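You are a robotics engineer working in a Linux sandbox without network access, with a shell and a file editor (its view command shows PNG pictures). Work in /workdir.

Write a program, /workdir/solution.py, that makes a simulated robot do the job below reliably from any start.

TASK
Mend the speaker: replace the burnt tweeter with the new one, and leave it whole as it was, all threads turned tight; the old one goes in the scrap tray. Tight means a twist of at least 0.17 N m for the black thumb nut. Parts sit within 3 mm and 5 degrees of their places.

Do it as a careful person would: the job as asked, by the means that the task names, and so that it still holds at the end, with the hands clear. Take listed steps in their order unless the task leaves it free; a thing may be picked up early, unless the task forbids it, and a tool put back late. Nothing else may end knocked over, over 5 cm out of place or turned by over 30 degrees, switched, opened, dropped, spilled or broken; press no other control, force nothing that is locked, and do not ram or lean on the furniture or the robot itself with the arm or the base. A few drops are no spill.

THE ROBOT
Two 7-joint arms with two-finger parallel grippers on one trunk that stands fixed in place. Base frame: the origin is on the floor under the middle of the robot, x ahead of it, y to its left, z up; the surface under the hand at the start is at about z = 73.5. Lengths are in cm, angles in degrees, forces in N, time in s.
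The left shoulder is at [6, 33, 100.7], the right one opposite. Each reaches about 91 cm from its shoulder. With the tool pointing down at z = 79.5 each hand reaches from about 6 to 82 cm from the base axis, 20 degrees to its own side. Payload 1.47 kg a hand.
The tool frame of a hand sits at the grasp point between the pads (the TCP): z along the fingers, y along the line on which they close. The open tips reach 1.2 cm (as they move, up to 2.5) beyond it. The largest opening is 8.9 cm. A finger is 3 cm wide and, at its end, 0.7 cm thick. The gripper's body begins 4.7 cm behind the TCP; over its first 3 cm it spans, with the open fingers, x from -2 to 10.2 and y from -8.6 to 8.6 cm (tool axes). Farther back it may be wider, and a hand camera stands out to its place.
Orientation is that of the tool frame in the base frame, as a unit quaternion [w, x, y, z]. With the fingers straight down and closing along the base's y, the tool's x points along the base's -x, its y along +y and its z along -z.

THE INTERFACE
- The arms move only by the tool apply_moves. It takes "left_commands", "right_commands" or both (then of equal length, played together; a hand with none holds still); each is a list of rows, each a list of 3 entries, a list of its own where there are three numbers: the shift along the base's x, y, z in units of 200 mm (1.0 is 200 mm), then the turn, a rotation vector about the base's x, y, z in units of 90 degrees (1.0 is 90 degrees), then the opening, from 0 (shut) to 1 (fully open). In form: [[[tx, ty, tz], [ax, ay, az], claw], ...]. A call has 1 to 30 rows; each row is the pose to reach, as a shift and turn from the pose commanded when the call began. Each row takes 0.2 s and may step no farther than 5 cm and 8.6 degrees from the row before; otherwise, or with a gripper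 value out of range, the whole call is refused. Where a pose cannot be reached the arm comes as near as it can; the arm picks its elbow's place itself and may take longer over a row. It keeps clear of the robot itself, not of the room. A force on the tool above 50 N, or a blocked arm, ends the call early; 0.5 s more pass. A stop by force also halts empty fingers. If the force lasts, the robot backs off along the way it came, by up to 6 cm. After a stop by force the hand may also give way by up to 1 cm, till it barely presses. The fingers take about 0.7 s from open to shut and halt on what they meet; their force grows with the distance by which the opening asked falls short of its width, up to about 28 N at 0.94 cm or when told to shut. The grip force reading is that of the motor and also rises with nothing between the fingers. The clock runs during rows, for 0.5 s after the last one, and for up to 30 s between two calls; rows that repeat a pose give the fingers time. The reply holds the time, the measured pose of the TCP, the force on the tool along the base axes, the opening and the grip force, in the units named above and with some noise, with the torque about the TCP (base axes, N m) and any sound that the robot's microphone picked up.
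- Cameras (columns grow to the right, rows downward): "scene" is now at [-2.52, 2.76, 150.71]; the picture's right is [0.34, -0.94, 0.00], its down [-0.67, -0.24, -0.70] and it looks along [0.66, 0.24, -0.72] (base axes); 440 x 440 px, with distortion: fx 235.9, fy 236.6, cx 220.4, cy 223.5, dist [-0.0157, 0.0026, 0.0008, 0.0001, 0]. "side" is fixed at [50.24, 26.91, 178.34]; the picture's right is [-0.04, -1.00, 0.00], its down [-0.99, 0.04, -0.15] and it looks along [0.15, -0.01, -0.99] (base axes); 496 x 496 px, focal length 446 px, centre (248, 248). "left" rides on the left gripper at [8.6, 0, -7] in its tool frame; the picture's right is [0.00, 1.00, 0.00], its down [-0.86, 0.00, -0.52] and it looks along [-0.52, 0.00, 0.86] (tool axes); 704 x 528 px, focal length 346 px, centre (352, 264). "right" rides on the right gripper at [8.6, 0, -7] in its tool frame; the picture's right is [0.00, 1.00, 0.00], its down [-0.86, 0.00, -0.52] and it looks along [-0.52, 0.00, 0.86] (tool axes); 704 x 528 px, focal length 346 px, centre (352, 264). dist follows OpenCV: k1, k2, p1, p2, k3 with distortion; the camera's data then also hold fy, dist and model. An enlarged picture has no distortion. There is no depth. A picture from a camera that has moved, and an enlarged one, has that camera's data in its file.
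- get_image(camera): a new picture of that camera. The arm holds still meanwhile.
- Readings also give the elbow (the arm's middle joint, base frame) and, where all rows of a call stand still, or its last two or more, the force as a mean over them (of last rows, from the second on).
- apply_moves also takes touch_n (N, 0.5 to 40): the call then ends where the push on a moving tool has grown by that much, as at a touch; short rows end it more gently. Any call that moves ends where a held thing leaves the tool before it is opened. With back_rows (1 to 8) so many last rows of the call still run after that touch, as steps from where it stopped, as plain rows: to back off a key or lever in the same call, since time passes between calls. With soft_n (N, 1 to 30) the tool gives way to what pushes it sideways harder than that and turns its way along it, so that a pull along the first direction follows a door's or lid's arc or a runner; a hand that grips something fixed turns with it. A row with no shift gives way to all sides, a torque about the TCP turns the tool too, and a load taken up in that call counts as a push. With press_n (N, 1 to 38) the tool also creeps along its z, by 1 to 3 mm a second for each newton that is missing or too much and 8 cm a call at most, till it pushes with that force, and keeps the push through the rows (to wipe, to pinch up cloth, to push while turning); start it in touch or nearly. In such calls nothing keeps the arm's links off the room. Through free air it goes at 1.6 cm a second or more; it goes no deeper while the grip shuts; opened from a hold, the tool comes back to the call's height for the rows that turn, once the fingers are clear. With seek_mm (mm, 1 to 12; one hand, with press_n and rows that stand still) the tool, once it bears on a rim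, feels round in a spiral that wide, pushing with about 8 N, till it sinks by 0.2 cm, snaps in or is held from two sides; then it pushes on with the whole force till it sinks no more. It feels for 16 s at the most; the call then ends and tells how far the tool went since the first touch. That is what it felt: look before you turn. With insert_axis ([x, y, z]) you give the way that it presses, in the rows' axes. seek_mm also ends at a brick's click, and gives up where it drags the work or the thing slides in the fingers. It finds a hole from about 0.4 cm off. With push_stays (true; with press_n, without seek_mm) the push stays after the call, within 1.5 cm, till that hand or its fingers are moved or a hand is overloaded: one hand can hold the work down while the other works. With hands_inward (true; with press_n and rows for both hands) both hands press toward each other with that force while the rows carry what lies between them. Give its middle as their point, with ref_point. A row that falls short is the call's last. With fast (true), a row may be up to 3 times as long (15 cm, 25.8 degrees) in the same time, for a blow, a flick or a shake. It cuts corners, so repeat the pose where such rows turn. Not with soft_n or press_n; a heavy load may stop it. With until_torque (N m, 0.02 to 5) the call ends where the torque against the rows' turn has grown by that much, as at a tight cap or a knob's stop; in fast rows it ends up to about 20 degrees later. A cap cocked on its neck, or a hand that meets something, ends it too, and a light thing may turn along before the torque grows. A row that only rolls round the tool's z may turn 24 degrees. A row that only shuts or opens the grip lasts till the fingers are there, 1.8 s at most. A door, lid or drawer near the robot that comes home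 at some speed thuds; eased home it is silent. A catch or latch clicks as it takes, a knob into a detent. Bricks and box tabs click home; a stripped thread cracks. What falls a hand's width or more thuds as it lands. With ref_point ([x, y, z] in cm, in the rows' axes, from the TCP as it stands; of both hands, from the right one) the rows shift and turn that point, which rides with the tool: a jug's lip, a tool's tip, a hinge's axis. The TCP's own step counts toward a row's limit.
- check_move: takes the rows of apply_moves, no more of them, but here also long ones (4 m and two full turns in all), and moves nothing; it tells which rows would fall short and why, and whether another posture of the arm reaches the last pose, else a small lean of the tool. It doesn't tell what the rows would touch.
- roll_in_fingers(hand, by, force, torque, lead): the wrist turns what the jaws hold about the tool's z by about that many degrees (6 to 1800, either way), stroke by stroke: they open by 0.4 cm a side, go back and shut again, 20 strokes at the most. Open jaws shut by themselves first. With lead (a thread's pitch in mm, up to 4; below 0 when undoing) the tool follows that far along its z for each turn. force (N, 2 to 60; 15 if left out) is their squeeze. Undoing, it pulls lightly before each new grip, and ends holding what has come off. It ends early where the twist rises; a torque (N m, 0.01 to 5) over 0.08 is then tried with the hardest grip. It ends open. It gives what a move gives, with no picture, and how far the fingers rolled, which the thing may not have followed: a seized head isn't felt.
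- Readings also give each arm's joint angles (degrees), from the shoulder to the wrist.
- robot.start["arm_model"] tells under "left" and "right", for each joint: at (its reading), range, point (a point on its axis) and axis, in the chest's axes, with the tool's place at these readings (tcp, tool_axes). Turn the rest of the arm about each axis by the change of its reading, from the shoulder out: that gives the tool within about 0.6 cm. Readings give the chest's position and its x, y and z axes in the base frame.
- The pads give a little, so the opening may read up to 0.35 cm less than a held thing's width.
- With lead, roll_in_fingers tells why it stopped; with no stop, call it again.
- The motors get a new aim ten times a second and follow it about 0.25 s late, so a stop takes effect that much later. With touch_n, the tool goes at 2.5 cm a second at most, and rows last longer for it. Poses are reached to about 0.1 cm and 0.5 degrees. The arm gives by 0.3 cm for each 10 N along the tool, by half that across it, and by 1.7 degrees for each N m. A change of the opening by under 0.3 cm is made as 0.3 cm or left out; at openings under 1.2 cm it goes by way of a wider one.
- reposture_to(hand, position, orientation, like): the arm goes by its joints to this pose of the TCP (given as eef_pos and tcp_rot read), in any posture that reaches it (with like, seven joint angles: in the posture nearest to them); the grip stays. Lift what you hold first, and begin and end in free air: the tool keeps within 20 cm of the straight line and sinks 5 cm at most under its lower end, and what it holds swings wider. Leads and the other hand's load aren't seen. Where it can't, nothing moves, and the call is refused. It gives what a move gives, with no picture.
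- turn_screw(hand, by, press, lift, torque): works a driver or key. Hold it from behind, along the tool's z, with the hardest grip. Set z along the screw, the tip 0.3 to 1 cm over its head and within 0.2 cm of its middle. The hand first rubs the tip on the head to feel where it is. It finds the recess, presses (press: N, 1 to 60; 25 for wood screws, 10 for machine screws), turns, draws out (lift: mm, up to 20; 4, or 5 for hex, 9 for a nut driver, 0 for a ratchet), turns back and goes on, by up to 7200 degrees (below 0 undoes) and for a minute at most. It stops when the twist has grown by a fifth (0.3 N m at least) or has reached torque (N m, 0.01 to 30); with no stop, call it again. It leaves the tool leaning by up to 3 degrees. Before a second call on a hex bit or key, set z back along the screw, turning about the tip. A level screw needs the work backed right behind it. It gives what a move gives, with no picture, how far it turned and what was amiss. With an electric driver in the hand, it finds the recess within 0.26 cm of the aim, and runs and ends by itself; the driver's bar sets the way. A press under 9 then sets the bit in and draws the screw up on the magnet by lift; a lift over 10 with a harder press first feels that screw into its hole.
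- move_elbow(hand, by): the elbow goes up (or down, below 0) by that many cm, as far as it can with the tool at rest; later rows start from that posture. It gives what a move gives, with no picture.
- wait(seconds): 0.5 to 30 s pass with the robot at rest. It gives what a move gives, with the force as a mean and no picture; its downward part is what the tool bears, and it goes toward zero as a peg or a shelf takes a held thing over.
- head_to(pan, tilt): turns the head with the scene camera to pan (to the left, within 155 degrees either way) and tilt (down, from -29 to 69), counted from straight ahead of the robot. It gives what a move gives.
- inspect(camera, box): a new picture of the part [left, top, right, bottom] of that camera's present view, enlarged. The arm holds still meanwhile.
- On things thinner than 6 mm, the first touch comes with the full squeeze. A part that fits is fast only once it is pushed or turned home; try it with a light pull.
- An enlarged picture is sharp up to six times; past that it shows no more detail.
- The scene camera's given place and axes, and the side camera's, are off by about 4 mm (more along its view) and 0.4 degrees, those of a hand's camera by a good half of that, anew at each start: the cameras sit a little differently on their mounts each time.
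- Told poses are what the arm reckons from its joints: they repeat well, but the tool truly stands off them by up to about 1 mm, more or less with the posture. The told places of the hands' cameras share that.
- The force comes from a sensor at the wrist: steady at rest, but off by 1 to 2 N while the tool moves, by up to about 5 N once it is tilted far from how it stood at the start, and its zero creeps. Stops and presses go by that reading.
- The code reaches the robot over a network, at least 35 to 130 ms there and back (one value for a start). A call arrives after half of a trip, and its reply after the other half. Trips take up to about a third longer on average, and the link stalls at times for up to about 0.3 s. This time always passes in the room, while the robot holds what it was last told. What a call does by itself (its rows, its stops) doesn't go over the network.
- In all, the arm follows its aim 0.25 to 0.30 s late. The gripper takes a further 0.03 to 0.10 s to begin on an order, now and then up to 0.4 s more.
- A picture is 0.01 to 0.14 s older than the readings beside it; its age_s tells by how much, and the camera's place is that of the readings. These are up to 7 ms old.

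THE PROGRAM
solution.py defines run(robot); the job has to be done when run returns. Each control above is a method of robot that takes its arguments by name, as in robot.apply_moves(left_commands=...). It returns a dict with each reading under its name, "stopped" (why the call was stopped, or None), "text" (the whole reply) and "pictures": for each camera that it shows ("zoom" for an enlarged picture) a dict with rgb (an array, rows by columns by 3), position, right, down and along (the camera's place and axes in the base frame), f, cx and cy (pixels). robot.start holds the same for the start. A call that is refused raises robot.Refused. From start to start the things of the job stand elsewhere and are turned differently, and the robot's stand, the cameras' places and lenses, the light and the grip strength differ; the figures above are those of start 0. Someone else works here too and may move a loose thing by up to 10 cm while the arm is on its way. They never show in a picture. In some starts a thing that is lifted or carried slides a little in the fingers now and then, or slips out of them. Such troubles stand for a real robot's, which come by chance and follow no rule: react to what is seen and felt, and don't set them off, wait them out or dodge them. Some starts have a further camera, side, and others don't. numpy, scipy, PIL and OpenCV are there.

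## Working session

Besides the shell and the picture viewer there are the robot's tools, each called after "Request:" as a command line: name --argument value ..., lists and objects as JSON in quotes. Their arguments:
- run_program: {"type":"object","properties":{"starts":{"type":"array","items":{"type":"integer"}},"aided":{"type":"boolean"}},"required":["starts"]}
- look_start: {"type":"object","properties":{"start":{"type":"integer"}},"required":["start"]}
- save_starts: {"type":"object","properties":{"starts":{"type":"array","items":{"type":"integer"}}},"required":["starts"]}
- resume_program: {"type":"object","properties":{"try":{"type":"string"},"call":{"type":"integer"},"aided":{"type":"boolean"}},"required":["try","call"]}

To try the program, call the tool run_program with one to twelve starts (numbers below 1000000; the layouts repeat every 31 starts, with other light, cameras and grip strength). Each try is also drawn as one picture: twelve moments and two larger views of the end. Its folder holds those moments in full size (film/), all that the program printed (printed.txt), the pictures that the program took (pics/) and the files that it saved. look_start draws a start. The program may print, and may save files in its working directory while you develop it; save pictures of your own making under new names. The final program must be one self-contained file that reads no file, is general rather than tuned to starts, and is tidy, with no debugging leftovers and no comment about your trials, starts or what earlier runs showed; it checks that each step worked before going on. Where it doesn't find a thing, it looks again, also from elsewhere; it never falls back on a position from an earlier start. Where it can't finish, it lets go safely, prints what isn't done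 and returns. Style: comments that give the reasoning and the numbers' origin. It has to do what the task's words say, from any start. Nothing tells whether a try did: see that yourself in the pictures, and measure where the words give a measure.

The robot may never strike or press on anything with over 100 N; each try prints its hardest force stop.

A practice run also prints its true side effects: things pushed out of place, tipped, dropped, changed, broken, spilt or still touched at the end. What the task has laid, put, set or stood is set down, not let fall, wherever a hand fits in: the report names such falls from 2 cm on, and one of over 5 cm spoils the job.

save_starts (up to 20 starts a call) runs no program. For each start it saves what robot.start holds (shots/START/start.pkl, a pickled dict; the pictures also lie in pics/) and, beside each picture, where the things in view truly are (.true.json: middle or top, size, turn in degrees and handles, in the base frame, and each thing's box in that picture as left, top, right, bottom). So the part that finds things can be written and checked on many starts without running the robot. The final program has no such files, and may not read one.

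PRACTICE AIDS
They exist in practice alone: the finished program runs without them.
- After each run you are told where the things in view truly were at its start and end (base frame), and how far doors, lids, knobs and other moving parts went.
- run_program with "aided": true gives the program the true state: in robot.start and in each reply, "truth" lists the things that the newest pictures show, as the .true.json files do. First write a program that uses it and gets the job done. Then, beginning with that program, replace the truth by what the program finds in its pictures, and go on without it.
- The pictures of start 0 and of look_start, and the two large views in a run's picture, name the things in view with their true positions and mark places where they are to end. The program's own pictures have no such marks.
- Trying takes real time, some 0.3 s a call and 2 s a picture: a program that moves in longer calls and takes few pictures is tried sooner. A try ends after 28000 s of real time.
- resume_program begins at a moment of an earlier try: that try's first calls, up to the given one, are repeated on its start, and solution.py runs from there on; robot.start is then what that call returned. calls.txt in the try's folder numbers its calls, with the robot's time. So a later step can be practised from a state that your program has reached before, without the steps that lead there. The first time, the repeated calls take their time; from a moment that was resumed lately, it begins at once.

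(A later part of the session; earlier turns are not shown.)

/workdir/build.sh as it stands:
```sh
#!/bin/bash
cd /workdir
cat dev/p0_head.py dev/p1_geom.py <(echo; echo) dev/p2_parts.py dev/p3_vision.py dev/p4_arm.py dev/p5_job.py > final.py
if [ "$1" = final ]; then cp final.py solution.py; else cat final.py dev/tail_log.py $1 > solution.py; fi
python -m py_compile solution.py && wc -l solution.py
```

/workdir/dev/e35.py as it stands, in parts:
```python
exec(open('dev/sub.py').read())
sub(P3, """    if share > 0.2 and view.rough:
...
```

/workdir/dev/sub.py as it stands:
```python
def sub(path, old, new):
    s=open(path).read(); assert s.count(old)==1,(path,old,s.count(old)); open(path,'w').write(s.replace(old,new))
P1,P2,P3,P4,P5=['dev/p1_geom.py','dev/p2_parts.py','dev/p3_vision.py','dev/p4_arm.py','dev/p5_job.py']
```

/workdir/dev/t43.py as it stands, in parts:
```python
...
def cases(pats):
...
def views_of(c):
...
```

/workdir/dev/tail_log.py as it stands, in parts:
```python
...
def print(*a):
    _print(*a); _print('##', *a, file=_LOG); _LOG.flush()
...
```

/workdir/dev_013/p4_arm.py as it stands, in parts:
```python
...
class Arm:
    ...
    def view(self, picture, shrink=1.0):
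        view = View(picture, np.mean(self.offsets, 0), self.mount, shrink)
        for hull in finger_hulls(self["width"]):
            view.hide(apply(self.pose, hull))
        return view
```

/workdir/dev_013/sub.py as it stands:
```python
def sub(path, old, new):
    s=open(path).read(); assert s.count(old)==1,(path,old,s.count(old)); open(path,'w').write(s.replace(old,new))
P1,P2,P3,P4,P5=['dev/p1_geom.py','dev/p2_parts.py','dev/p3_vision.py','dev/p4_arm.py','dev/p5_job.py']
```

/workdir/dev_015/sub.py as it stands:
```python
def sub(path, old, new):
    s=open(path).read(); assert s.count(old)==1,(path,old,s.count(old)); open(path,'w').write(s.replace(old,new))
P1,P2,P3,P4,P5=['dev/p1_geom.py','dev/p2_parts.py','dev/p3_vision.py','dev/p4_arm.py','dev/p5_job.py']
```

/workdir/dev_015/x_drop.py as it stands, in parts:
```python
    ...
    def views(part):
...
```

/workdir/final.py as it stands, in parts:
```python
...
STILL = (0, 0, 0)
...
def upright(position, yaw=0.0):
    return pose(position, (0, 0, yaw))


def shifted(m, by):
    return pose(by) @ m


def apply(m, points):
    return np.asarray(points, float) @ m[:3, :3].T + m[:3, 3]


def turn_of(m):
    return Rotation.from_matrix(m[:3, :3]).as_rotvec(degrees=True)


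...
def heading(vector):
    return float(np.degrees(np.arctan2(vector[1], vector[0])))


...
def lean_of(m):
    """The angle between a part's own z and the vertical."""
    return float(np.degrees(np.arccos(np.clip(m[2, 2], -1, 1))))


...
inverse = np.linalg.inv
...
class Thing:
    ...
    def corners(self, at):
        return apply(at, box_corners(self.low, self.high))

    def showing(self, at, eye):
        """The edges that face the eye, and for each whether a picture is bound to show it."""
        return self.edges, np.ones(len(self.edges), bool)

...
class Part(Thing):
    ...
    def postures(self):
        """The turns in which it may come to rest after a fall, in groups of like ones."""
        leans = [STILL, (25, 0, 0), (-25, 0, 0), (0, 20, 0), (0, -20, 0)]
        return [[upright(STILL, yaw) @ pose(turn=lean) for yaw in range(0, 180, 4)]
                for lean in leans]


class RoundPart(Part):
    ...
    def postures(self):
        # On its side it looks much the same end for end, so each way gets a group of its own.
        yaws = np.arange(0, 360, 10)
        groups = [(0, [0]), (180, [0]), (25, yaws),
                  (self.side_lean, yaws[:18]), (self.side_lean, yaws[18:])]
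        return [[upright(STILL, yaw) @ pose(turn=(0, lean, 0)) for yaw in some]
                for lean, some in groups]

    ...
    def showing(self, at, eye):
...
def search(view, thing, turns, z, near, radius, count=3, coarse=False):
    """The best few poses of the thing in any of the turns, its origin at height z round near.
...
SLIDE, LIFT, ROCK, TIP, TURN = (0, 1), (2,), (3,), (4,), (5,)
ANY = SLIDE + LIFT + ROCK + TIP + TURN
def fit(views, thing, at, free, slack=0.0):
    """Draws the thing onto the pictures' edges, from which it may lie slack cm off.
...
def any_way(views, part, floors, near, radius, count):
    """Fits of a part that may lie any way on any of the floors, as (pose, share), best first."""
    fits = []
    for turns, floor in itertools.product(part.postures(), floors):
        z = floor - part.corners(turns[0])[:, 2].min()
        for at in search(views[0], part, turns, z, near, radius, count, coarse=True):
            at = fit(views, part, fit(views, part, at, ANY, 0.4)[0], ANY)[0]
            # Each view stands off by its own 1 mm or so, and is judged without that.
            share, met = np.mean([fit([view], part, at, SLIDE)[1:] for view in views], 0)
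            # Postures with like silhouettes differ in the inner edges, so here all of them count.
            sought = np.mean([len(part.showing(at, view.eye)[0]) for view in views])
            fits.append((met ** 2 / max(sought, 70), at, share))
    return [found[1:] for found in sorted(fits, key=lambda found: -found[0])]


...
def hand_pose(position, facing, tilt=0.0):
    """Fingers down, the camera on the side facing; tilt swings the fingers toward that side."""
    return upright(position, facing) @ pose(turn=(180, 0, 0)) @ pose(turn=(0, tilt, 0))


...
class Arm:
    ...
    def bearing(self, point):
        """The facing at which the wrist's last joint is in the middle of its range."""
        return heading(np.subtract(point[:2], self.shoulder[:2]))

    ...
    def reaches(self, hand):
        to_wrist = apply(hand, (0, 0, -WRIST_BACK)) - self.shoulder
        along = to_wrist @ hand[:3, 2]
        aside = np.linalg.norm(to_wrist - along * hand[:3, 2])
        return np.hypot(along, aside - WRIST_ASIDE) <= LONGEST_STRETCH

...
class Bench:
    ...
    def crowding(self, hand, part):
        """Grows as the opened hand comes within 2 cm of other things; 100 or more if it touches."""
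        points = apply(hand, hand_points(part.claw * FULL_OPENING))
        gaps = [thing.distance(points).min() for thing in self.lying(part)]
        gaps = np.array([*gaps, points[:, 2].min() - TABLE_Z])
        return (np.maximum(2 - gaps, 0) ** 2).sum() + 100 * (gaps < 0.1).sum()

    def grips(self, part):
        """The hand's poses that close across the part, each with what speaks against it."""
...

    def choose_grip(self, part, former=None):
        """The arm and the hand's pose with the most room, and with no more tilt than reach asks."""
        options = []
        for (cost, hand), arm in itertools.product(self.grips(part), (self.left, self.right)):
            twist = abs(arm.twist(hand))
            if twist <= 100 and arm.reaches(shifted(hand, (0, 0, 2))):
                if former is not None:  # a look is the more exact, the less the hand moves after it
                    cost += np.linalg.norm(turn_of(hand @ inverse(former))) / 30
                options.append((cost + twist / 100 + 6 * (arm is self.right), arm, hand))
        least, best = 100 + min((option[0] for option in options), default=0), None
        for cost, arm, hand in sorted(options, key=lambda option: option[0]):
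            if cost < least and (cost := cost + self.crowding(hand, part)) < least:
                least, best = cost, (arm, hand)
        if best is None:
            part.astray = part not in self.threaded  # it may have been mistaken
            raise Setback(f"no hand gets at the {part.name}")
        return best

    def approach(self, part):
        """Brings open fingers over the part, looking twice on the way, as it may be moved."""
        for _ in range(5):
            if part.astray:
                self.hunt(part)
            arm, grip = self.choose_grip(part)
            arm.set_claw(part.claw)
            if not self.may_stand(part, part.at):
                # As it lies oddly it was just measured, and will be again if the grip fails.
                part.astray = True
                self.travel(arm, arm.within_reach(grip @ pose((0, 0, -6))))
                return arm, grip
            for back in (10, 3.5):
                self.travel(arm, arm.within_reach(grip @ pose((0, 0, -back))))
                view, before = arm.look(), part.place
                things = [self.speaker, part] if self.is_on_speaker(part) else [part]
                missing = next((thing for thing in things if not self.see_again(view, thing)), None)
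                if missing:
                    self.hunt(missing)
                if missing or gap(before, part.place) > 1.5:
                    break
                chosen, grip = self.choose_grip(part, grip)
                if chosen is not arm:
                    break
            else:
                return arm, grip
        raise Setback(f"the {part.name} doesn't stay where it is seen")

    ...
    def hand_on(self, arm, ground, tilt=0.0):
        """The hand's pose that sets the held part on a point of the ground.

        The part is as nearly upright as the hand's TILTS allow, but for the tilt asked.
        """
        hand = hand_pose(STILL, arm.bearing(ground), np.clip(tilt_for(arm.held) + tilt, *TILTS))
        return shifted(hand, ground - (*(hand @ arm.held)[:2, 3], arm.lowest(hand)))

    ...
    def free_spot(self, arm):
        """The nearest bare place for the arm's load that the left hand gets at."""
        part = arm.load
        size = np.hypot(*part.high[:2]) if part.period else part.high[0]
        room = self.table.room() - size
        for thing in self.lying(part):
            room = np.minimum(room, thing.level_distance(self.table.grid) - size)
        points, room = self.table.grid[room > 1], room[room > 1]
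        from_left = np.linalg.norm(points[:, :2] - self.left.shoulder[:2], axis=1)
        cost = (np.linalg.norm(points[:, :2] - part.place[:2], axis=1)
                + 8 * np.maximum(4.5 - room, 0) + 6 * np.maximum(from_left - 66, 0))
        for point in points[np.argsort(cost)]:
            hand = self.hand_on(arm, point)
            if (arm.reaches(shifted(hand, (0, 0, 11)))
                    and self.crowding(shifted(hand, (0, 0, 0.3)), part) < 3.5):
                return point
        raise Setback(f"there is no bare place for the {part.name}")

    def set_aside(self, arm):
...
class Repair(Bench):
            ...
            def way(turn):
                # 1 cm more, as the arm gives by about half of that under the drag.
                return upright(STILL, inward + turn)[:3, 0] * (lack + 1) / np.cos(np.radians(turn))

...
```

```bash
cd /workdir && python - <<'EOF'
exec(open('dev/sub.py').read())
sub(P5,'''    def choose_grip(self, part, former=None):
        """The arm and the hand's pose with the most room, and with no more tilt than reach asks."""
        options = []
        for (cost, hand), arm in itertools.product(self.grips(part), (self.left, self.right)):
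            twist = abs(arm.twist(hand))
            if twist <= 100 and arm.reaches(shifted(hand, (0, 0, 2))):
                if former is not None:  # a look is the more exact, the less the hand moves after it
                    cost += np.linalg.norm(turn_of(hand @ inverse(former))) / 30
''','''    def choose_grip(self, part, looker=None):
        """The arm and the hand's pose with the most room, and with no more tilt than reach asks.

        looker is the arm that is already on its way. Its look is the more exact, the less it
        turns after it, and the other arm's camera would see the part a few mm elsewhere.
        """
        options = []
        for (cost, hand), arm in itertools.product(self.grips(part), (self.left, self.right)):
            twist = abs(arm.twist(hand))
            if twist <= 100 and arm.reaches(shifted(hand, (0, 0, 2))):
                if looker:
                    turn = np.linalg.norm(turn_of(hand @ inverse(arm.aim)))
                    cost += turn / 30 if arm is looker else 50
''')
sub(P5,"chosen, grip = self.choose_grip(part, grip)","chosen, grip = self.choose_grip(part, arm)")
sub(P5,'''            hand = self.hand_on(arm, point)
            if (arm.reaches(shifted(hand, (0, 0, 11)))
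                    and self.crowding(shifted(hand, (0, 0, 0.3)), part) < 3.5):
                return point
''','''            hand = self.hand_on(arm, point)
            again = hand_pose(point + (0, 0, part.grip - part.low[2]), self.left.bearing(point))
            if arm.reaches(shifted(hand, (0, 0, 11))) and all(
                    self.crowding(shifted(each, (0, 0, 0.3)), part) < 3.5 for each in (hand, again)):
                return point
''')
sub(P3,'''    fits = []
    for turns, floor in itertools.product(part.postures(), floors):
        z = floor - part.corners(turns[0])[:, 2].min()
        for at in search(views[0], part, turns, z, near, radius, count, coarse=True):
            at = fit(views, part, fit(views, part, at, ANY, 0.4)[0], ANY)[0]
            # Each view stands off by its own 1 mm or so, and is judged without that.
            share, met = np.mean([fit([view], part, at, SLIDE)[1:] for view in views], 0)
            # Postures with like silhouettes differ in the inner edges, so here all of them count.
            sought = np.mean([len(part.showing(at, view.eye)[0]) for view in views])
            fits.append((met ** 2 / max(sought, 70), at, share))
    return [found[1:] for found in sorted(fits, key=lambda found: -found[0])]
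''','''    def judged(guess):
        at = fit(views, part, fit(views, part, guess, ANY, 0.4)[0], ANY)[0]
        # Each view stands off by its own 1 mm or so, and is judged without that.
        share, met = np.mean([fit([view], part, at, SLIDE)[1:] for view in views], 0)
        # Postures with like silhouettes differ in the inner edges, so here all of them count.
        sought = np.mean([len(part.showing(at, view.eye)[0]) for view in views])
        return met ** 2 / max(sought, 70), at, share

    fits = []
    for turns, floor in itertools.product(part.postures(), floors):
        z = floor - part.corners(turns[0])[:, 2].min()
        fits += map(judged, search(views[0], part, turns, z, near, radius, count, coarse=True))
    fits.sort(key=lambda found: -found[0])
    for _ in range(4 if fits and len(views) > 1 else 0):
        # A fit may catch on the wrong knurl or end for end, so it is begun anew from beside itself.
        at = fits[0][1]
        middle = upright(apply(at, (part.low + part.high) / 2), heading(at[:3, 2]))
        fits += [judged(middle @ upright((x, y, 0), turn) @ inverse(middle) @ at)
                 for x, y in ((0, 0), (0.4, 0), (-0.4, 0), (0, 0.4), (0, -0.4)) for turn in (0, 180)]
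        fits.sort(key=lambda found: -found[0])
    return [found[1:] for found in fits]
''')
EOF
./build.sh dev/x_slip.py; awk 'length>100 {print FILENAME": "FNR": "length}' final.py; grep -n "choose_grip" dev/*.py | grep -v "^dev/p5"; cat dev/tail_log.py | head -80
```

```text
1729 solution.py
final.py: 531: 101
final.py: 1233: 101
dev/solution_013.py:783:    def choose_grip(self, part, at=None):
dev/solution_013.py:802:            arm, grip = self.choose_grip(part)
dev/solution_013.py:816:                arm, grip = self.choose_grip(part)
dev/t6.py:10:t0=time.time(); print(b.choose_grip(b.new),time.time()-t0)


# ---- development log
np.set_printoptions(precision=2, suppress=True, linewidth=200)
_run = run
_LOG = open('log.txt', 'w')
_print = print
def print(*a):
    _print(*a); _print('##', *a, file=_LOG); _LOG.flush()
def log(*a):
    _print(*a, file=_LOG); _LOG.flush()
class _Rob:
    def __init__(s, r): s.r = r; s.start = r.start; s.Refused = r.Refused; s.n = 0; s.truth = []; s.k = 0; s.last = r.start
    def __getattr__(s, name):
        def f(**kw):
            import inspect as I, pickle
            s.n += 1
            r = getattr(s.r, name)(**kw)
            who = '<'.join(x.function for x in I.stack(0)[1:7] if x.function not in ('play', '<lambda>', 'run', '<module>', 'f', 'persist', '<genexpr>', 'follow'))
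            if name in ('get_image', 'inspect'):
                s.truth = r.get('truth', []); s.k += 1
                pic = dict(list(r['pictures'].values())[0]); pic['jpg'] = cv2.imencode('.png', np.asarray(pic.pop('rgb')))[1]
                pickle.dump(dict(pic=pic, truth=s.truth, last={k: v for k, v in s.last.items() if k != 'pictures'}, cam=kw['camera'], tag=who), open(f'q{s.n:04d}.pkl', 'wb'))
                log(s.n, name, who)
            else:
                s.last = r
                h = kw.get('hand') or ('left' if 'left_commands' in kw else 'right')
                extra = [l[:150] for l in r['text'].split('\n') if not l.startswith(('left_', 'right_', 'chest', 'head', 'clock')) and 'joints allow' not in l and 'so far' not in l]
                w, *xyz = r[h + '_tcp_rot']; m = Rotation.from_quat([*xyz, w]).as_matrix()
                log(s.n, f"t{r['clock']}", who, h[0], r[h + '_eef_pos'], f"f{heading(m[:,0]):.1f} l{np.degrees(np.arccos(min(1,-m[2,2]))):.1f}", 'F', r[h + '_contact_force'], 'T', r[h + '_ft_torque'][2], 'w', r[h + '_width'], 'g', r[h + '_grip_force'], *(['elbow', r[h + '_elbow'], r[h + '_joint angles']] if name == 'reposture_to' or abs(r[h + '_elbow'][1]) > 42 else []), *extra)
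            return r
        return f
_see, _fit, _cal, _hold = Bench.see, fit, calibrate, Bench.check_hold
_fits = []
def fit(*a, **k):
    r = _fit(*a, **k); _fits.append(round(float(r[1]), 2)); return r
def see(self, view, thing, near, radius):
    _fits.clear(); r = _see(self, view, thing, near, radius); zoomed = _fits[-1:] if 'nut' in thing.name else ''
    key = {'face plate': 'aluminium face plate', 'speaker': 'aluminium face plate', 'near nut': 'black thumb nut', 'far nut': 'black thumb nut'}.get(thing.name, thing.name)
    tr = [(t['centre'], t['yaw'], t['tilt']) for t in self.left.robot.truth if t['name'] == key and 'centre' in t]
    log('    see', thing.name, radius, r, *((thing.place, round(yaw_of(thing.at), 1)) if r else ()), sorted(_fits)[::-1][:4], zoomed, 'TRUE', tr)
    return r
def calibrate(*a):
    r = _cal(*a); log('    cal', r[0][:3, 3], turn_of(r[0]), r[1][:3, 3], yaw_of(r[1]), r[2])
    import pickle; pickle.dump(r, open('cal.pkl', 'wb')); return r
def check_hold(self, arm):
    _fits.clear()
    try: return _hold(self, arm)
    finally: log('    held', arm.held[:3, 3], arm.held[:3, 2], _fits)
Bench.see, Bench.check_hold = see, check_hold
_any, _measure = any_way, Bench.measure
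def any_way(views, part, *a):
    r = _any(views, part, *a); log('    any_way', len(views), [(np.round(at[:3, 3], 1).tolist(), round(lean_of(at)), round(float(s), 2)) for at, s in r[:4]]); return r
def measure(self, part, *a):
    r = _measure(self, part, *a); key = {'face plate': 'aluminium face plate', 'near nut': 'black thumb nut', 'far nut': 'black thumb nut'}.get(part.name, part.name)
    log('    measure', part.name, r, part.place, round(lean_of(part.at), 1), 'TRUE', [(t['centre'], t['yaw'], t['tilt']) for t in self.left.robot.truth if t['name'] == key and 'centre' in t]); return r
Bench.measure = measure
def run(robot):
    _run(_Rob(robot))
```

```bash
cd /workdir && python - <<'EOF'
exec(open('dev/sub.py').read())
sub(P5,'''            hand = self.hand_on(arm, point)
            again = hand_pose(point + (0, 0, part.grip - part.low[2]), self.left.bearing(point))
            if arm.reaches(shifted(hand, (0, 0, 11))) and all(
                    self.crowding(shifted(each, (0, 0, 0.3)), part) < 3.5 for each in (hand, again)):
                return point
''','''            # There must be room for this hand, and for the upright left one that takes it again.
            hands = [self.hand_on(arm, point),
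                     hand_pose(point + (0, 0, part.grip - part.low[2]), self.left.bearing(point))]
            if (arm.reaches(shifted(hands[0], (0, 0, 11)))
                    and all(self.crowding(shifted(h, (0, 0, 0.3)), part) < 3.5 for h in hands)):
                return point
''')
sub(P3,'''        fits += [judged(middle @ upright((x, y, 0), turn) @ inverse(middle) @ at)
                 for x, y in ((0, 0), (0.4, 0), (-0.4, 0), (0, 0.4), (0, -0.4)) for turn in (0, 180)]
''','''        asides = [STILL, (0.4, 0, 0), (-0.4, 0, 0), (0, 0.4, 0), (0, -0.4, 0)]
        fits += [judged(middle @ upright(aside, turn) @ inverse(middle) @ at)
                 for aside, turn in itertools.product(asides, (0, 180))]
''')
EOF
./build.sh dev/x_slip.py; awk 'length>100 {print FILENAME": "FNR": "length}' final.py
```

```text
1731 solution.py
```

Request:
run_program --starts '[9,16]' --aided true

```text
start 9: the program ran to its end; ended at 1215 s after 603 calls; force stops 0; side effects: none; picture: runs/035_start9/film.png
truly, at the start (base frame, cm): cherry wall speaker middle [65.0, 1.2, 78.3], turned -117.0 degrees; new tweeter middle [58.5, -19.0, 75.1], turned 25.0 degrees; aluminium face plate middle [68.1, 7.3, 81.7], turned -117.0 degrees; black thumb nut middle [64.1, 9.3, 83.1], turned -117.0 degrees; black thumb nut middle [72.1, 5.3, 83.1], turned -117.0 degrees; burnt tweeter middle [68.1, 7.3, 80.8], turned -117.0 degrees; scrap top [66.0, 39.5, 73.9], turned -90.0 degrees; scrap tray middle [66.0, 39.5, 74.7], turned -90.0 degrees
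truly, at the end (base frame, cm): cherry wall speaker middle [64.4, 1.7, 78.3], turned -116.0 degrees; new tweeter middle [67.4, 7.9, 80.8], turned 61.0 degrees; aluminium face plate middle [67.4, 7.9, 81.7], turned -116.0 degrees; black thumb nut middle [63.3, 9.8, 83.1], turned 127.0 degrees; black thumb nut middle [71.4, 5.9, 83.1], turned -58.0 degrees; burnt tweeter middle [66.3, 39.4, 75.5], turned -90.0 degrees; scrap top [66.0, 39.5, 73.9], turned -90.0 degrees; scrap tray middle [66.0, 39.5, 74.7], turned -90.0 degrees; leaflet middle [98.6, -12.0, 86.8], turned 90.0 degrees
Done: find the speaker, the tray and the new tweeter.
Done: measure the speaker.
SLIP near nut lift 0
Trouble: the near nut slipped out of the fingers.
Done: take off the near nut.
SLIP far nut hover 0
Trouble: the far nut slipped out of the fingers.
Done: take off the far nut.
SLIP face plate lift 0
Trouble: the face plate slipped out of the fingers.
Done: take off the face plate.
SLIP burnt tweeter lift 0
Trouble: the burnt tweeter slipped out of the fingers.
Done: put the burnt tweeter in the scrap tray.
Done: put the new tweeter in.
Done: put the face plate back.
Done: screw the far nut tight.
Done: screw the near nut tight.
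Done: slide the speaker back.

start 16: the program ran to its end; ended at 938 s after 501 calls; force stops 0; side effects: none; picture: runs/035_start16/film.png
truly, at the start (base frame, cm): cherry wall speaker middle [66.2, 15.9, 78.3], turned -128.0 degrees; new tweeter middle [67.4, -4.3, 75.1], turned 169.0 degrees; aluminium face plate middle [70.4, 21.3, 81.7], turned -128.0 degrees; black thumb nut middle [66.8, 24.1, 83.1], turned -128.0 degrees; black thumb nut middle [73.9, 18.5, 83.1], turned -128.0 degrees; burnt tweeter middle [70.4, 21.3, 80.8], turned -128.0 degrees; scrap top [66.0, 39.5, 73.9], turned -90.0 degrees
truly, at the end (base frame, cm): cherry wall speaker middle [66.1, 16.2, 78.3], turned -129.0 degrees; new tweeter middle [70.4, 21.5, 80.8], turned 113.0 degrees; aluminium face plate middle [70.4, 21.5, 81.7], turned -129.0 degrees; black thumb nut middle [66.9, 24.3, 83.1], turned 161.0 degrees; black thumb nut middle [73.9, 18.6, 83.1], turned -7.0 degrees; burnt tweeter middle [66.3, 39.4, 75.5], turned -107.0 degrees; scrap top [66.0, 39.5, 73.9], turned -90.0 degrees; scrap tray middle [66.0, 39.5, 74.7], turned -90.0 degrees; leaflet middle [95.1, 50.4, 86.8], turned -100.0 degrees
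Done: find the speaker, the tray and the new tweeter.
Done: measure the speaker.
SLIP near nut lift 0
Trouble: the near nut slipped out of the fingers.
Done: take off the near nut.
Done: take off the far nut.
SLIP face plate lift 0
Trouble: the face plate slipped out of the fingers.
Done: take off the face plate.
Done: put the burnt tweeter in the scrap tray.
SLIP new tweeter lift 0
Trouble: the new tweeter slipped out of the fingers.
Done: put the new tweeter in.
Done: put the face plate back.
Done: screw the far nut tight.
Done: screw the near nut tight.
Done: slide the speaker back.
```

```bash
cd /workdir; cat runs/034_start9/printed.txt | head -20; echo; cat runs/034_start16/printed.txt | head -20; echo; grep -n "SLIP\|measure \|any_way" runs/035_start9/log.txt | grep -v "<measure" | cut -c1-260; echo;  grep -n "SLIP\|measure \|any_way" runs/035_start16/log.txt | grep -v "<measure" | cut -c1-260
```

```text
Done: find the speaker, the tray and the new tweeter.
Done: measure the speaker.
SLIP near nut lift 0
Trouble: the near nut slipped out of the fingers.
Trouble: the near nut doesn't stay where it is seen.
Trouble: the near nut doesn't stay where it is seen.
Trouble: the near nut doesn't stay where it is seen.
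Trouble: the near nut doesn't stay where it is seen.
Trouble: the near nut doesn't stay where it is seen.
Trouble: the near nut doesn't stay where it is seen.
Trouble: the near nut doesn't stay where it is seen.
Not done: take off the near nut; take off the far nut; take off the face plate; put the burnt tweeter in the scrap tray; put the new tweeter in; put the face plate back; screw the far nut tight; screw the near nut tight; slide the speaker back

Done: find the speaker, the tray and the new tweeter.
Done: measure the speaker.
Done: take off the near nut.
Done: take off the far nut.
SLIP face plate hover 0
Trouble: the face plate slipped out of the fingers.
Done: take off the face plate.
SLIP burnt tweeter lift 0
Trouble: the burnt tweeter slipped out of the fingers.
Done: put the burnt tweeter in the scrap tray.
SLIP new tweeter lift 0
Trouble: the new tweeter slipped out of the fingers.
Done: put the new tweeter in.
Done: put the face plate back.
SLIP far nut lift 0
Trouble: the far nut slipped out of the fingers.
Trouble: the far nut is nowhere to be seen.
Trouble: the far nut is nowhere to be seen.
Trouble: the far nut is nowhere to be seen.
Trouble: the far nut is nowhere to be seen.

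29:## Done: measure the speaker.
95:SLIP 76 near nut lift 0
107:    any_way 1 [([66.9, 8.3, 82.6], 4, 0.81), ([66.9, 8.3, 82.5], 3, 0.78), ([66.8, 8.4, 84.4], 172, 0.78), ([66.7, 7.9, 81.6], 29, 0.69)]
120:    any_way 5 [([66.9, 8.4, 83.8], 178, 0.73), ([66.9, 8.4, 83.8], 178, 0.73), ([66.9, 8.4, 83.8], 178, 0.73), ([66.9, 8.4, 83.8], 178, 0.73)]
121:    measure near nut True [66.92  8.37 83.8 ] 177.7 TRUE [([66.9, 8.4, 83.1], 11.0, 180), ([70.8, 6.3, 83.1], -114.0, 0)]
147:    any_way 1 [([66.1, 25.2, 74.8], 87, 0.74), ([64.4, 25.5, 74.9], 91, 0.91), ([66.1, 25.2, 74.8], 87, 0.74), ([64.4, 25.5, 74.9], 91, 0.9)]
160:    any_way 5 [([64.4, 25.5, 74.7], 90, 0.84), ([64.4, 25.5, 74.7], 90, 0.85), ([64.4, 25.5, 74.7], 90, 0.85), ([64.4, 25.5, 74.7], 90, 0.85)]
161:    measure near nut True [64.42 25.48 74.65] 89.8 TRUE [([65.1, 25.4, 74.7], -99.0, 90), ([70.8, 6.3, 83.1], -114.0, 0)]
188:    any_way 1 [([64.2, 25.5, 73.1], 6, 0.98), ([64.1, 25.5, 75.3], 174, 0.97), ([64.1, 25.5, 74.2], 2, 0.85), ([64.1, 25.4, 74.2], 2, 0.84)]
201:    any_way 5 [([64.1, 25.4, 73.5], 1, 0.88), ([64.1, 25.4, 73.5], 1, 0.88), ([64.1, 25.4, 73.5], 1, 0.88), ([64.1, 25.4, 73.5], 1, 0.88)]
202:    measure near nut True [64.09 25.43 73.5 ] 0.0 TRUE [([64.0, 25.5, 74.2], -144.0, 0), ([70.8, 6.3, 83.1], -114.0, 0)]
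289:SLIP 236 far nut hover 0
302:    any_way 1 [([71.2, 22.9, 73.2], 6, 0.97), ([63.9, 25.6, 73.4], 4, 0.96), ([63.9, 25.6, 73.4], 4, 0.95), ([63.9, 25.6, 73.4], 3, 0.94)]
315:    any_way 5 [([71.1, 22.9, 73.6], 1, 0.88), ([71.1, 22.9, 73.6], 1, 0.88), ([71.1, 22.9, 73.6], 1, 0.88), ([71.1, 22.9, 73.6], 1, 0.88)]
316:    measure far nut True [71.1  22.89 73.5 ] 0.0 TRUE [([63.9, 25.6, 74.2], 179.0, 0), ([71.0, 22.9, 74.2], 5.0, 0)]
363:SLIP 290 face plate lift 0
376:    any_way 1 [([68.7, 10.1, 82.1], 23, 1.0), ([68.7, 10.1, 82.1], 23, 1.0), ([68.7, 10.1, 82.1], 23, 1.0), ([68.7, 10.1, 81.9], 7, 0.6)]
389:    any_way 5 [([68.7, 10.2, 82.1], 23, 0.98), ([68.7, 10.2, 82.1], 23, 0.98), ([68.7, 10.2, 82.1], 23, 0.98), ([68.7, 10.2, 82.1], 23, 0.98)]
390:    measure face plate True [68.69 10.18 82.11] 22.8 TRUE [([68.7, 10.4, 82.8], -114.0, 24)]
425:SLIP 338 burnt tweeter lift 0
438:    any_way 1 [([66.6, 7.9, 81.9], 17, 0.7), ([66.5, 7.9, 82.0], 18, 0.68), ([66.5, 7.9, 82.0], 18, 0.68), ([66.9, 7.7, 82.3], 21, 0.62)]
451:    any_way 5 [([66.8, 8.0, 81.0], 1, 0.82), ([66.8, 8.0, 81.0], 1, 0.82), ([66.8, 8.0, 81.0], 1, 0.81), ([66.8, 8.0, 81.0], 1, 0.81)]
452:    measure burnt tweeter True [66.82  8.03 81.  ] 0.0 TRUE [([66.7, 8.0, 80.8], -110.0, 0)]

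42:## Done: measure the speaker.
96:SLIP 72 near nut lift 0
109:    any_way 1 [([66.5, 22.2, 84.0], 179, 0.96), ([66.5, 22.2, 84.0], 179, 0.96), ([66.5, 22.2, 82.7], 2, 0.95), ([66.5, 22.2, 82.7], 1, 0.93)]
122:    any_way 5 [([66.6, 22.3, 82.4], 0, 0.81), ([66.6, 22.3, 82.4], 0, 0.81), ([66.6, 22.3, 82.4], 0, 0.81), ([66.5, 22.3, 82.4], 0, 0.81)]
123:    measure near nut True [66.55 22.27 82.4 ] 0.0 TRUE [([66.5, 22.3, 83.1], 40.0, 0), ([73.9, 18.5, 83.1], -128.0, 0)]
241:SLIP 190 face plate lift 0
254:    any_way 1 [([72.3, 23.6, 81.7], 15, 1.0), ([72.3, 23.6, 81.7], 15, 1.0), ([72.3, 23.6, 81.7], 15, 1.0), ([72.3, 23.6, 81.7], 15, 1.0)]
267:    any_way 5 [([72.4, 23.7, 81.7], 15, 0.97), ([72.4, 23.7, 81.7], 15, 0.97), ([72.4, 23.7, 81.7], 15, 0.97), ([72.4, 23.7, 81.7], 15, 0.97)]
268:    measure face plate True [72.38 23.68 81.74] 15.0 TRUE [([72.5, 23.8, 82.4], -126.0, 16)]
342:SLIP 267 new tweeter lift 0
355:    any_way 1 [([71.7, 2.7, 75.2], 7, 0.92), ([71.7, 2.7, 75.2], 6, 0.93), ([71.7, 2.7, 75.2], 8, 0.91), ([71.6, 2.7, 74.9], 3, 0.95)]
368:    any_way 5 [([71.8, 2.8, 75.3], 0, 0.87), ([71.8, 2.8, 75.3], 0, 0.87), ([71.8, 2.8, 75.3], 0, 0.87), ([71.8, 2.8, 75.3], 0, 0.87)]
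369:    measure new tweeter True [71.81  2.82 75.3 ] 0.0 TRUE [([71.7, 2.8, 75.1], 157.0, 0)]
```

```bash
cd /workdir && ls -la --time-style=full-iso runs/035_start9/q0001.pkl runs/035_start9/q00*.pkl | sed -n '1,3p'; ls -la --time-style=full-iso runs/035_start9/*.txt runs/035_start16/*.txt; sed -n 95,165p runs/035_start9/log.txt | cut -c1-150
```

```text
-rw-r--r-- 1 agent agent 477931 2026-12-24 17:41:01.630560466 +0000 runs/035_start9/q0003.pkl
-rw-r--r-- 1 agent agent 462187 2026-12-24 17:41:17.273185503 +0000 runs/035_start9/q0005.pkl
-rw-r--r-- 1 agent agent 451230 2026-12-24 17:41:22.691917237 +0000 runs/035_start9/q0009.pkl
-rw-r--r-- 1 agent agent 11604 1970-01-01 00:00:00.000000000 +0000 runs/035_start16/calls.txt
-rw-r--r-- 1 agent agent 66468 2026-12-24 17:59:15.994511319 +0000 runs/035_start16/log.txt
-rw-r--r-- 1 agent agent   593 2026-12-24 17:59:14.258511397 +0000 runs/035_start16/printed.txt
-rw-r--r-- 1 agent agent 14058 1970-01-01 00:00:00.000000000 +0000 runs/035_start9/calls.txt
-rw-r--r-- 1 agent agent 79215 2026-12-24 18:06:37.550491490 +0000 runs/035_start9/log.txt
-rw-r--r-- 1 agent agent   667 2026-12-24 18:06:36.058491557 +0000 runs/035_start9/printed.txt
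SLIP 76 near nut lift 0
77 t155.1 move<slip<pick_up<fetch l [62.62, 9.88, 88.37] f97.7 l0.1 F [0.4, 0.3, 0.0] T 0.0 w 2.33 g 27.7
78 t156.1 move<slip<pick_up<fetch l [63.44, 9.67, 88.38] f97.7 l0.1 F [0.3, 0.2, 0.0] T 0.01 w 2.33 g 28.4
79 t157.9 slip<pick_up<fetch<take_off_nut l [63.44, 9.67, 88.38] f97.7 l0.1 F [0.2, 0.0, 0.1] T 0.01 w 3.96 g 0.0
80 t159.1 set_claw<slip<pick_up<fetch<take_off_nut l [63.44, 9.67, 88.38] f97.7 l0.1 F [0.2, 0.1, 0.2] T 0.01 w 0.0 g 22.6
## Trouble: the near nut slipped out of the fingers.
81 t160.1 set_claw<back_off l [63.44, 9.67, 88.38] f97.7 l0.1 F [0.2, 0.1, 0.0] T 0.01 w 1.48 g 0.0
82 t161.2 move<rise<unfold<look_out l [63.42, 9.67, 94.03] f97.7 l0.1 F [0.4, 0.0, 0.1] T 0.02 w 1.48 g 0.1
83 t164.3 unfold<look_out<find_fallen<hunt<approach<pick_up l [58.16, 11.84, 96.02] f-21.9 l20.0 F [0.3, 0.3, 0.4] T -0.01 w 1.48 g 0.1 elbow [13.31, 
84 get_image look<look_out<find_fallen<hunt<approach<pick_up
    see speaker 1.5 True [66.76  8.09 81.  ] -23.9 [0.99, 0.99, 0.99, 0.99]  TRUE [([66.7, 8.1, 81.7], -114.0, 0)]
85 inspect look_closely<find_fallen<hunt<approach<pick_up<pick_up
    any_way 1 [([66.9, 8.3, 82.6], 4, 0.81), ([66.9, 8.3, 82.5], 3, 0.78), ([66.8, 8.4, 84.4], 172, 0.78), ([66.7, 7.9, 81.6], 29, 0.69)]
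86 t179.2 move<travel<measure<measure l [66.86, 8.24, 89.93] f-112.2 l0.3 F [0.4, 0.3, 0.1] T 0.01 w 1.48 g 0.0
87 get_image look<measure<measure<try_finds<find_fallen<hunt
88 inspect look_closely<measure<measure<try_finds<find_fallen<hunt
89 t181.8 move<travel<measure<measure l [66.9, 8.26, 90.01] f-52.1 l0.2 F [0.5, 0.1, 0.1] T 0.01 w 1.48 g 0.2
90 get_image look<measure<measure<try_finds<find_fallen<hunt
91 inspect look_closely<measure<measure<try_finds<find_fallen<hunt
92 t184.4 move<travel<measure<measure l [66.94, 8.23, 90.02] f7.9 l0.3 F [0.4, 0.5, 0.0] T 0.01 w 1.48 g 0.0
93 get_image look<measure<measure<try_finds<find_fallen<hunt
94 inspect look_closely<measure<measure<try_finds<find_fallen<hunt
95 t187.0 move<travel<measure<measure l [66.94, 8.25, 89.98] f67.8 l0.4 F [0.2, 0.2, 0.0] T 0.02 w 1.48 g 0.1
96 get_image look<measure<measure<try_finds<find_fallen<hunt
97 inspect look_closely<measure<measure<try_finds<find_fallen<hunt
    any_way 5 [([66.9, 8.4, 83.8], 178, 0.73), ([66.9, 8.4, 83.8], 178, 0.73), ([66.9, 8.4, 83.8], 178, 0.73), ([66.9, 8.4, 83.8], 178, 0.73)]
    measure near nut True [66.92  8.37 83.8 ] 177.7 TRUE [([66.9, 8.4, 83.1], 11.0, 180), ([70.8, 6.3, 83.1], -114.0, 0)]
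98 t218.3 set_claw<approach<pick_up<pick_up<fetch l [66.94, 8.26, 89.99] f67.7 l0.4 F [0.2, 0.2, -0.1] T 0.02 w 3.89 g 0.1
99 t220.1 move<travel<approach<pick_up l [68.67, 10.72, 91.07] f53.0 l20.2 F [0.1, 0.2, 0.0] T 0.01 w 3.89 g 0.0
100 t221.2 move<close_on<pick_up<pick_up l [68.0, 9.9, 88.21] f53.0 l20.2 F [0.3, 0.3, 0.1] T 0.01 w 3.89 g 0.1
101 t223.2 close_on<pick_up<pick_up<fetch l [67.49, 9.09, 85.47] f53.0 l20.2 F [-0.2, 0.7, 1.4] T 0.03 w 3.89 g 0.2
102 t224.4 set_claw<close_on<pick_up<pick_up<fetch l [67.43, 9.06, 85.47] f52.9 l20.1 F [1.1, 0.8, 2.0] T 0.02 w 2.35 g 27.4
103 t226.3 pick_up<pick_up<fetch<take_off_nut l [67.46, 9.07, 88.01] f53.0 l20.2 F [0.3, 0.2, -0.1] T 0.0 w 2.35 g 27.6
104 t228.6 move<travel<set_aside<fetch l [67.46, 9.07, 88.41] f53.0 l20.2 F [0.3, 0.4, -0.4] T 0.02 w 2.35 g 27.8
105 t233.0 move<travel<set_aside<fetch l [62.96, 25.69, 87.87] f-7.2 l60.0 F [0.3, 0.0, -0.5] T -0.01 w 2.33 g 27.5
106 t234.0 move<travel<set_aside<fetch l [63.03, 25.71, 85.05] f-7.1 l59.9 F [0.6, 0.2, -0.4] T -0.02 w 2.33 g 28.2
107 get_image look<check_hold<check_hold<check_hold<set_aside<fetch
108 inspect look_closely<check_hold<check_hold<check_hold<set_aside<fetch
    held [-0.16  0.05  1.77] [0.33 0.   0.94] [0.84, 0.84]
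    see speaker 1.5 False [0.62, 0.62, 0.52, 0.52]  TRUE [([66.7, 8.1, 81.7], -114.0, 0)]
    see speaker 13 False [0.62, 0.52, 0.16, 0.13]  TRUE [([66.7, 8.1, 81.7], -114.0, 0)]
    see scrap tray 13 True [65.82 39.31 73.5 ] 0.5 [0.6, 0.55, 0.43, 0.25]  TRUE [([66.0, 39.5, 74.7], -90.0, 0)]
109 t236.3 move<lower<set_down<set_aside l [63.02, 25.71, 85.05] f-7.2 l59.9 F [0.3, 0.1, -0.4] T -0.01 w 2.33 g 28.5
110 t239.9 lower<set_down<set_aside<fetch l [63.07, 25.76, 78.23] f-7.3 l60.3 F [0.3, 0.4, -0.3] T -0.05 w 2.33 g 28.2
111 t244.4 lower<set_down<set_aside<fetch l [63.09, 25.77, 75.88] f-7.4 l60.3 F [0.5, 0.4, 0.4] T -0.03 w 2.33 g 27.3 stopped in row 20 (left hand): t
112 t245.4 set_claw<release<set_down<set_aside<fetch l [63.08, 25.75, 75.85] f-7.4 l60.3 F [0.3, 0.3, -0.3] T -0.04 w 3.96 g 0.1
113 t246.8 move<rise<set_down<set_aside l [63.06, 25.78, 80.88] f-7.3 l60.3 F [0.4, 0.4, -0.3] T -0.05 w 3.96 g 0.1
114 t248.4 move<rise<unfold<look_out l [63.1, 25.77, 94.03] f-7.5 l60.1 F [0.3, 0.4, -0.4] T -0.05 w 3.96 g 0.1
115 t250.7 unfold<look_out<find_fallen<hunt<set_aside<fetch l [58.88, 26.25, 96.06] f-7.4 l19.8 F [0.2, 0.2, -0.1] T -0.02 w 3.96 g 0.1 elbow [11.2, 3
116 get_image look<look_out<find_fallen<hunt<set_aside<fetch
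    see speaker 1.5 True [66.77  8.08 81.  ] -23.9 [0.97, 0.79, 0.71, 0.66]  TRUE [([66.7, 8.1, 81.7], -114.0, 0)]
117 inspect look_closely<find_fallen<hunt<set_aside<fetch<take_off_nut
    any_way 1 [([66.1, 25.2, 74.8], 87, 0.74), ([64.4, 25.5, 74.9], 91, 0.91), ([66.1, 25.2, 74.8], 87, 0.74), ([64.4, 25.5, 74.9], 91, 0.9)]
118 t267.9 move<travel<measure<measure l [66.13, 25.13, 87.73] f-97.5 l0.2 F [0.4, 0.2, -0.1] T 0.01 w 3.96 g 0.0
119 get_image look<measure<measure<try_finds<find_fallen<hunt
120 inspect look_closely<measure<measure<try_finds<find_fallen<hunt
121 t270.5 move<travel<measure<measure l [66.07, 25.23, 87.75] f-37.2 l0.2 F [0.4, 0.5, -0.2] T 0.01 w 3.96 g 0.3
122 get_image look<measure<measure<try_finds<find_fallen<hunt
123 inspect look_closely<measure<measure<try_finds<find_fallen<hunt
124 t273.0 move<travel<measure<measure l [66.2, 25.2, 87.8] f22.6 l0.1 F [0.5, 0.2, -0.2] T 0.02 w 3.96 g 0.1
125 get_image look<measure<measure<try_finds<find_fallen<hunt
126 inspect look_closely<measure<measure<try_finds<find_fallen<hunt
127 t275.6 move<travel<measure<measure l [66.17, 25.19, 87.81] f82.8 l0.2 F [0.6, 0.2, 0.2] T 0.0 w 3.96 g 0.1
128 get_image look<measure<measure<try_finds<find_fallen<hunt
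129 inspect look_closely<measure<measure<try_finds<find_fallen<hunt
    any_way 5 [([64.4, 25.5, 74.7], 90, 0.84), ([64.4, 25.5, 74.7], 90, 0.85), ([64.4, 25.5, 74.7], 90, 0.85), ([64.4, 25.5, 74.7], 90, 0.85)]
    measure near nut True [64.42 25.48 74.65] 89.8 TRUE [([65.1, 25.4, 74.7], -99.0, 90), ([70.8, 6.3, 83.1], -114.0, 0)]
130 t306.5 set_claw<approach<pick_up<pick_up<fetch l [66.16, 25.18, 87.78] f82.7 l0.2 F [0.4, 0.3, 0.0] T 0.01 w 3.96 g 0.0
131 t310.3 move<travel<approach<pick_up l [66.84, 25.04, 88.09] f-9.7 l19.9 F [0.3, 0.4, 0.1] T 0.05 w 3.96 g 0.1
132 t311.5 move<travel<approach<pick_up l [67.77, 24.93, 82.23] f-9.5 l20.0 F [0.3, 0.6, -0.1] T 0.06 w 3.96 g 0.1
133 t312.5 move<close_on<pick_up<pick_up l [66.82, 25.11, 79.34] f-9.6 l20.0 F [0.3, 0.5, -0.1] T 0.04 w 3.96 g 0.0ls: cannot access 'runs/035_start9/q0001.pkl': No such file or directory
```

```bash
cd /workdir && python - <<'EOF'
exec(open('dev/sub.py').read())
sub(P3,'''    fits.sort(key=lambda found: -found[0])
    for _ in range(4 if fits and len(views) > 1 else 0):
        # A fit may catch on the wrong knurl or end for end, so it is begun anew from beside itself.
        at = fits[0][1]
        middle = upright(apply(at, (part.low + part.high) / 2), heading(at[:3, 2]))
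        asides = [STILL, (0.4, 0, 0), (-0.4, 0, 0), (0, 0.4, 0), (0, -0.4, 0)]
        fits += [judged(middle @ upright(aside, turn) @ inverse(middle) @ at)
                 for aside, turn in itertools.product(asides, (0, 180))]
        fits.sort(key=lambda found: -found[0])
    return [found[1:] for found in fits]
''','''    fits.sort(key=lambda found: -found[0])
    asides, before = [STILL, (0.4, 0, 0), (-0.4, 0, 0), (0, 0.4, 0), (0, -0.4, 0)], 0.0
    while len(views) > 1 and fits and fits[0][0] > 1.02 * before:
        # A fit may catch on the wrong knurl or end for end, so it is begun anew from beside itself.
        before, at, _ = fits[0]
        middle = upright(apply(at, (part.low + part.high) / 2), heading(at[:3, 2]))
        fits += [judged(middle @ upright(aside, turn) @ inverse(middle) @ at)
                 for aside, turn in itertools.product(asides, (0, 180))]
        fits.sort(key=lambda found: -found[0])
    return [found[1:] for found in fits]
''')
EOF
./build.sh; awk 'length>100 {print FILENAME": "FNR": "length}' final.py; cat dev/t1.py | head -40
cat > dev/t44.py <<'EOF'
exec(open('dev/t43.py').read().split("def judge")[0])
def one(c):
    views,part,point=views_of(c); t0=time.time()
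    r=any_way(views,part,point[2]+np.arange(-1.6,2.5,0.8),point,1.5,1)[:1]
    res=[(round(float(s),2), round(lean_of(at)), *([round(float(np.linalg.norm(apply(at,(part.low+part.high)/2)-c[6][0][0])),1)] if c[6] else [])) for at,s in r]
    return c[0][4:],c[2][0],c[4],c[7],'T' if c[6] else '-',c[6][0][2] if c[6] else '',res,round(time.time()-t0)
if __name__=='__main__':
    C=cases(sys.argv[2:]); pos=[c for c in C if c[6]]; neg=[c for c in C if not c[6]]
    print(len(pos),len(neg)); sel=eval(sys.argv[1])
    with Pool(2) as P:
        for r in P.imap(one,sel): print(*r,flush=True)
EOF
timeout 560 python dev/t44.py "pos[:14]+neg[:6]" '034_start16'
```

```text
1705 solution.py
import sys,pickle,glob,json,time
exec(open('final.py').read())
np.set_printoptions(precision=3,suppress=True,linewidth=200)
def load(pat):
    d=pickle.load(open(sorted(glob.glob('runs/'+pat+'*'))[0],'rb'))
    if 'jpg' in d['pic']: d['pic']['rgb']=cv2.imdecode(d['pic'].pop('jpg'),1)
    return d
def rect(v,at,z,hx,hy,res):
    g=level_grid((-hx,-hy),(hx,hy),res,z); return v.sample(v.rgb,v.project(apply(at,g)))
def draw(v,thing,at,size=300,pad=10):
    e,bd=thing.showing(at,v.eye); p=v.project(apply(at,e[:,:3])); lo=p.min(0)-pad; hi=p.max(0)+pad; s=size/(hi-lo).max()
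    im=cv2.warpAffine(v.rgb,np.array([[s,0,-lo[0]*s],[0,s,-lo[1]*s]]),(size,size),flags=cv2.INTER_CUBIC)
    im=np.clip((np.clip(im,0,255)/255)**0.7*255,0,255).astype(np.uint8)
    for q,b_ in zip((p-lo)*s,bd): cv2.circle(im,(int(round(q[0])),int(round(q[1]))),1,(0,255,0) if b_ else (255,255,0),-1)
    return im
def sheet(ims,cols,out='pics/a.png'):
    ims=list(ims)
    while len(ims)%cols: ims.append(ims[0]*0)
    cv2.imwrite(out,np.vstack([np.hstack(ims[i:i+cols]) for i in range(0,len(ims),cols)])[...,::-1])
def tool(d):
    h=d['cam']; q=d['last'][h+'_tcp_rot']; m=np.eye(4); m[:3,:3]=Rotation.from_quat([*q[1:],q[0]]).as_matrix(); m[:3,3]=d['last'][h+'_eef_pos']; return m
class Fake:
    def __init__(s,last): s.start=last
def view_of(d,mount=None,off=(0,0,0),k=2):
    a=Arm(Fake(d['last']),d['cam']); a.mount=mount; a.offsets=[np.array(off,float)]
    return View(d['pic'],a,max(1,d['pic']['f']/345.6/k))
def mapim(b,v):
    im=v.sample(v.rgb,v.project(b.table.grid)).astype(np.uint8); m=im.copy(); m[b.table.bare]=(0,200,0)
    return cv2.resize(np.hstack([im,m]).transpose(1,0,2)[::-1,::-1],None,fx=2,fy=2,interpolation=cv2.INTER_NEAREST)
def offs(run,cam='left'):
    import os
    o=[]
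    for f in sorted(glob.glob(f'runs/{run}/q*.pkl')):
        d=pickle.load(open(f,'rb'))
        if d['cam']==cam and d['pic']['f']<400: o.append(d['pic']['position']-apply(tool(d),CAMERA))
    return np.mean(o,0)
def mnt(run):
    try: return pickle.load(open(f'runs/{run}/cal.pkl','rb'))[0]
    except FileNotFoundError: return None
import functools; offs=functools.cache(offs)
18 72
start16 172 face plate True T 0 [(1.0, 0, 0.0)] 12
start16 224 burnt tweeter True T 27 [(0.81, 28, 0.3)] 17
start16 273 new tweeter True T 0 [(0.9, 0, 0.3)] 16
start16 346 far nut True T 180 [(0.75, 179, 0.1)] 19
start16 379 far nut False T 90 [(0.74, 89, 0.1)] 27
start16 607 far nut False T 90 [(0.78, 89, 0.1)] 22
start16 744 far nut False T 90 [(0.7, 89, 0.1)] 22
start16 757 far nut False T 90 [(0.75, 89, 0.1)] 22
start16 829 far nut False T 90 [(0.74, 89, 0.1)] 28
start16 842 far nut False T 90 [(0.76, 89, 0.1)] 23
start16 979 far nut False T 90 [(0.79, 89, 0.1)] 23
start16 1051 far nut False T 90 [(0.47, 89, 0.8)] 19
start16 1064 far nut False T 90 [(0.77, 89, 0.1)] 27
start16 1284 far nut False T 90 [(0.78, 90, 0.1)] 33
start16 395 far nut False -  [(0.46, 96)] 15
start16 408 far nut False -  [(0.37, 93)] 15
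start16 433 far nut False -  [(0.24, 87)] 19
start16 446 far nut False -  [(0.43, 97)] 19
start16 459 far nut False -  [(0.31, 84)] 23
start16 472 far nut False -  [(0.38, 19)] 16
```

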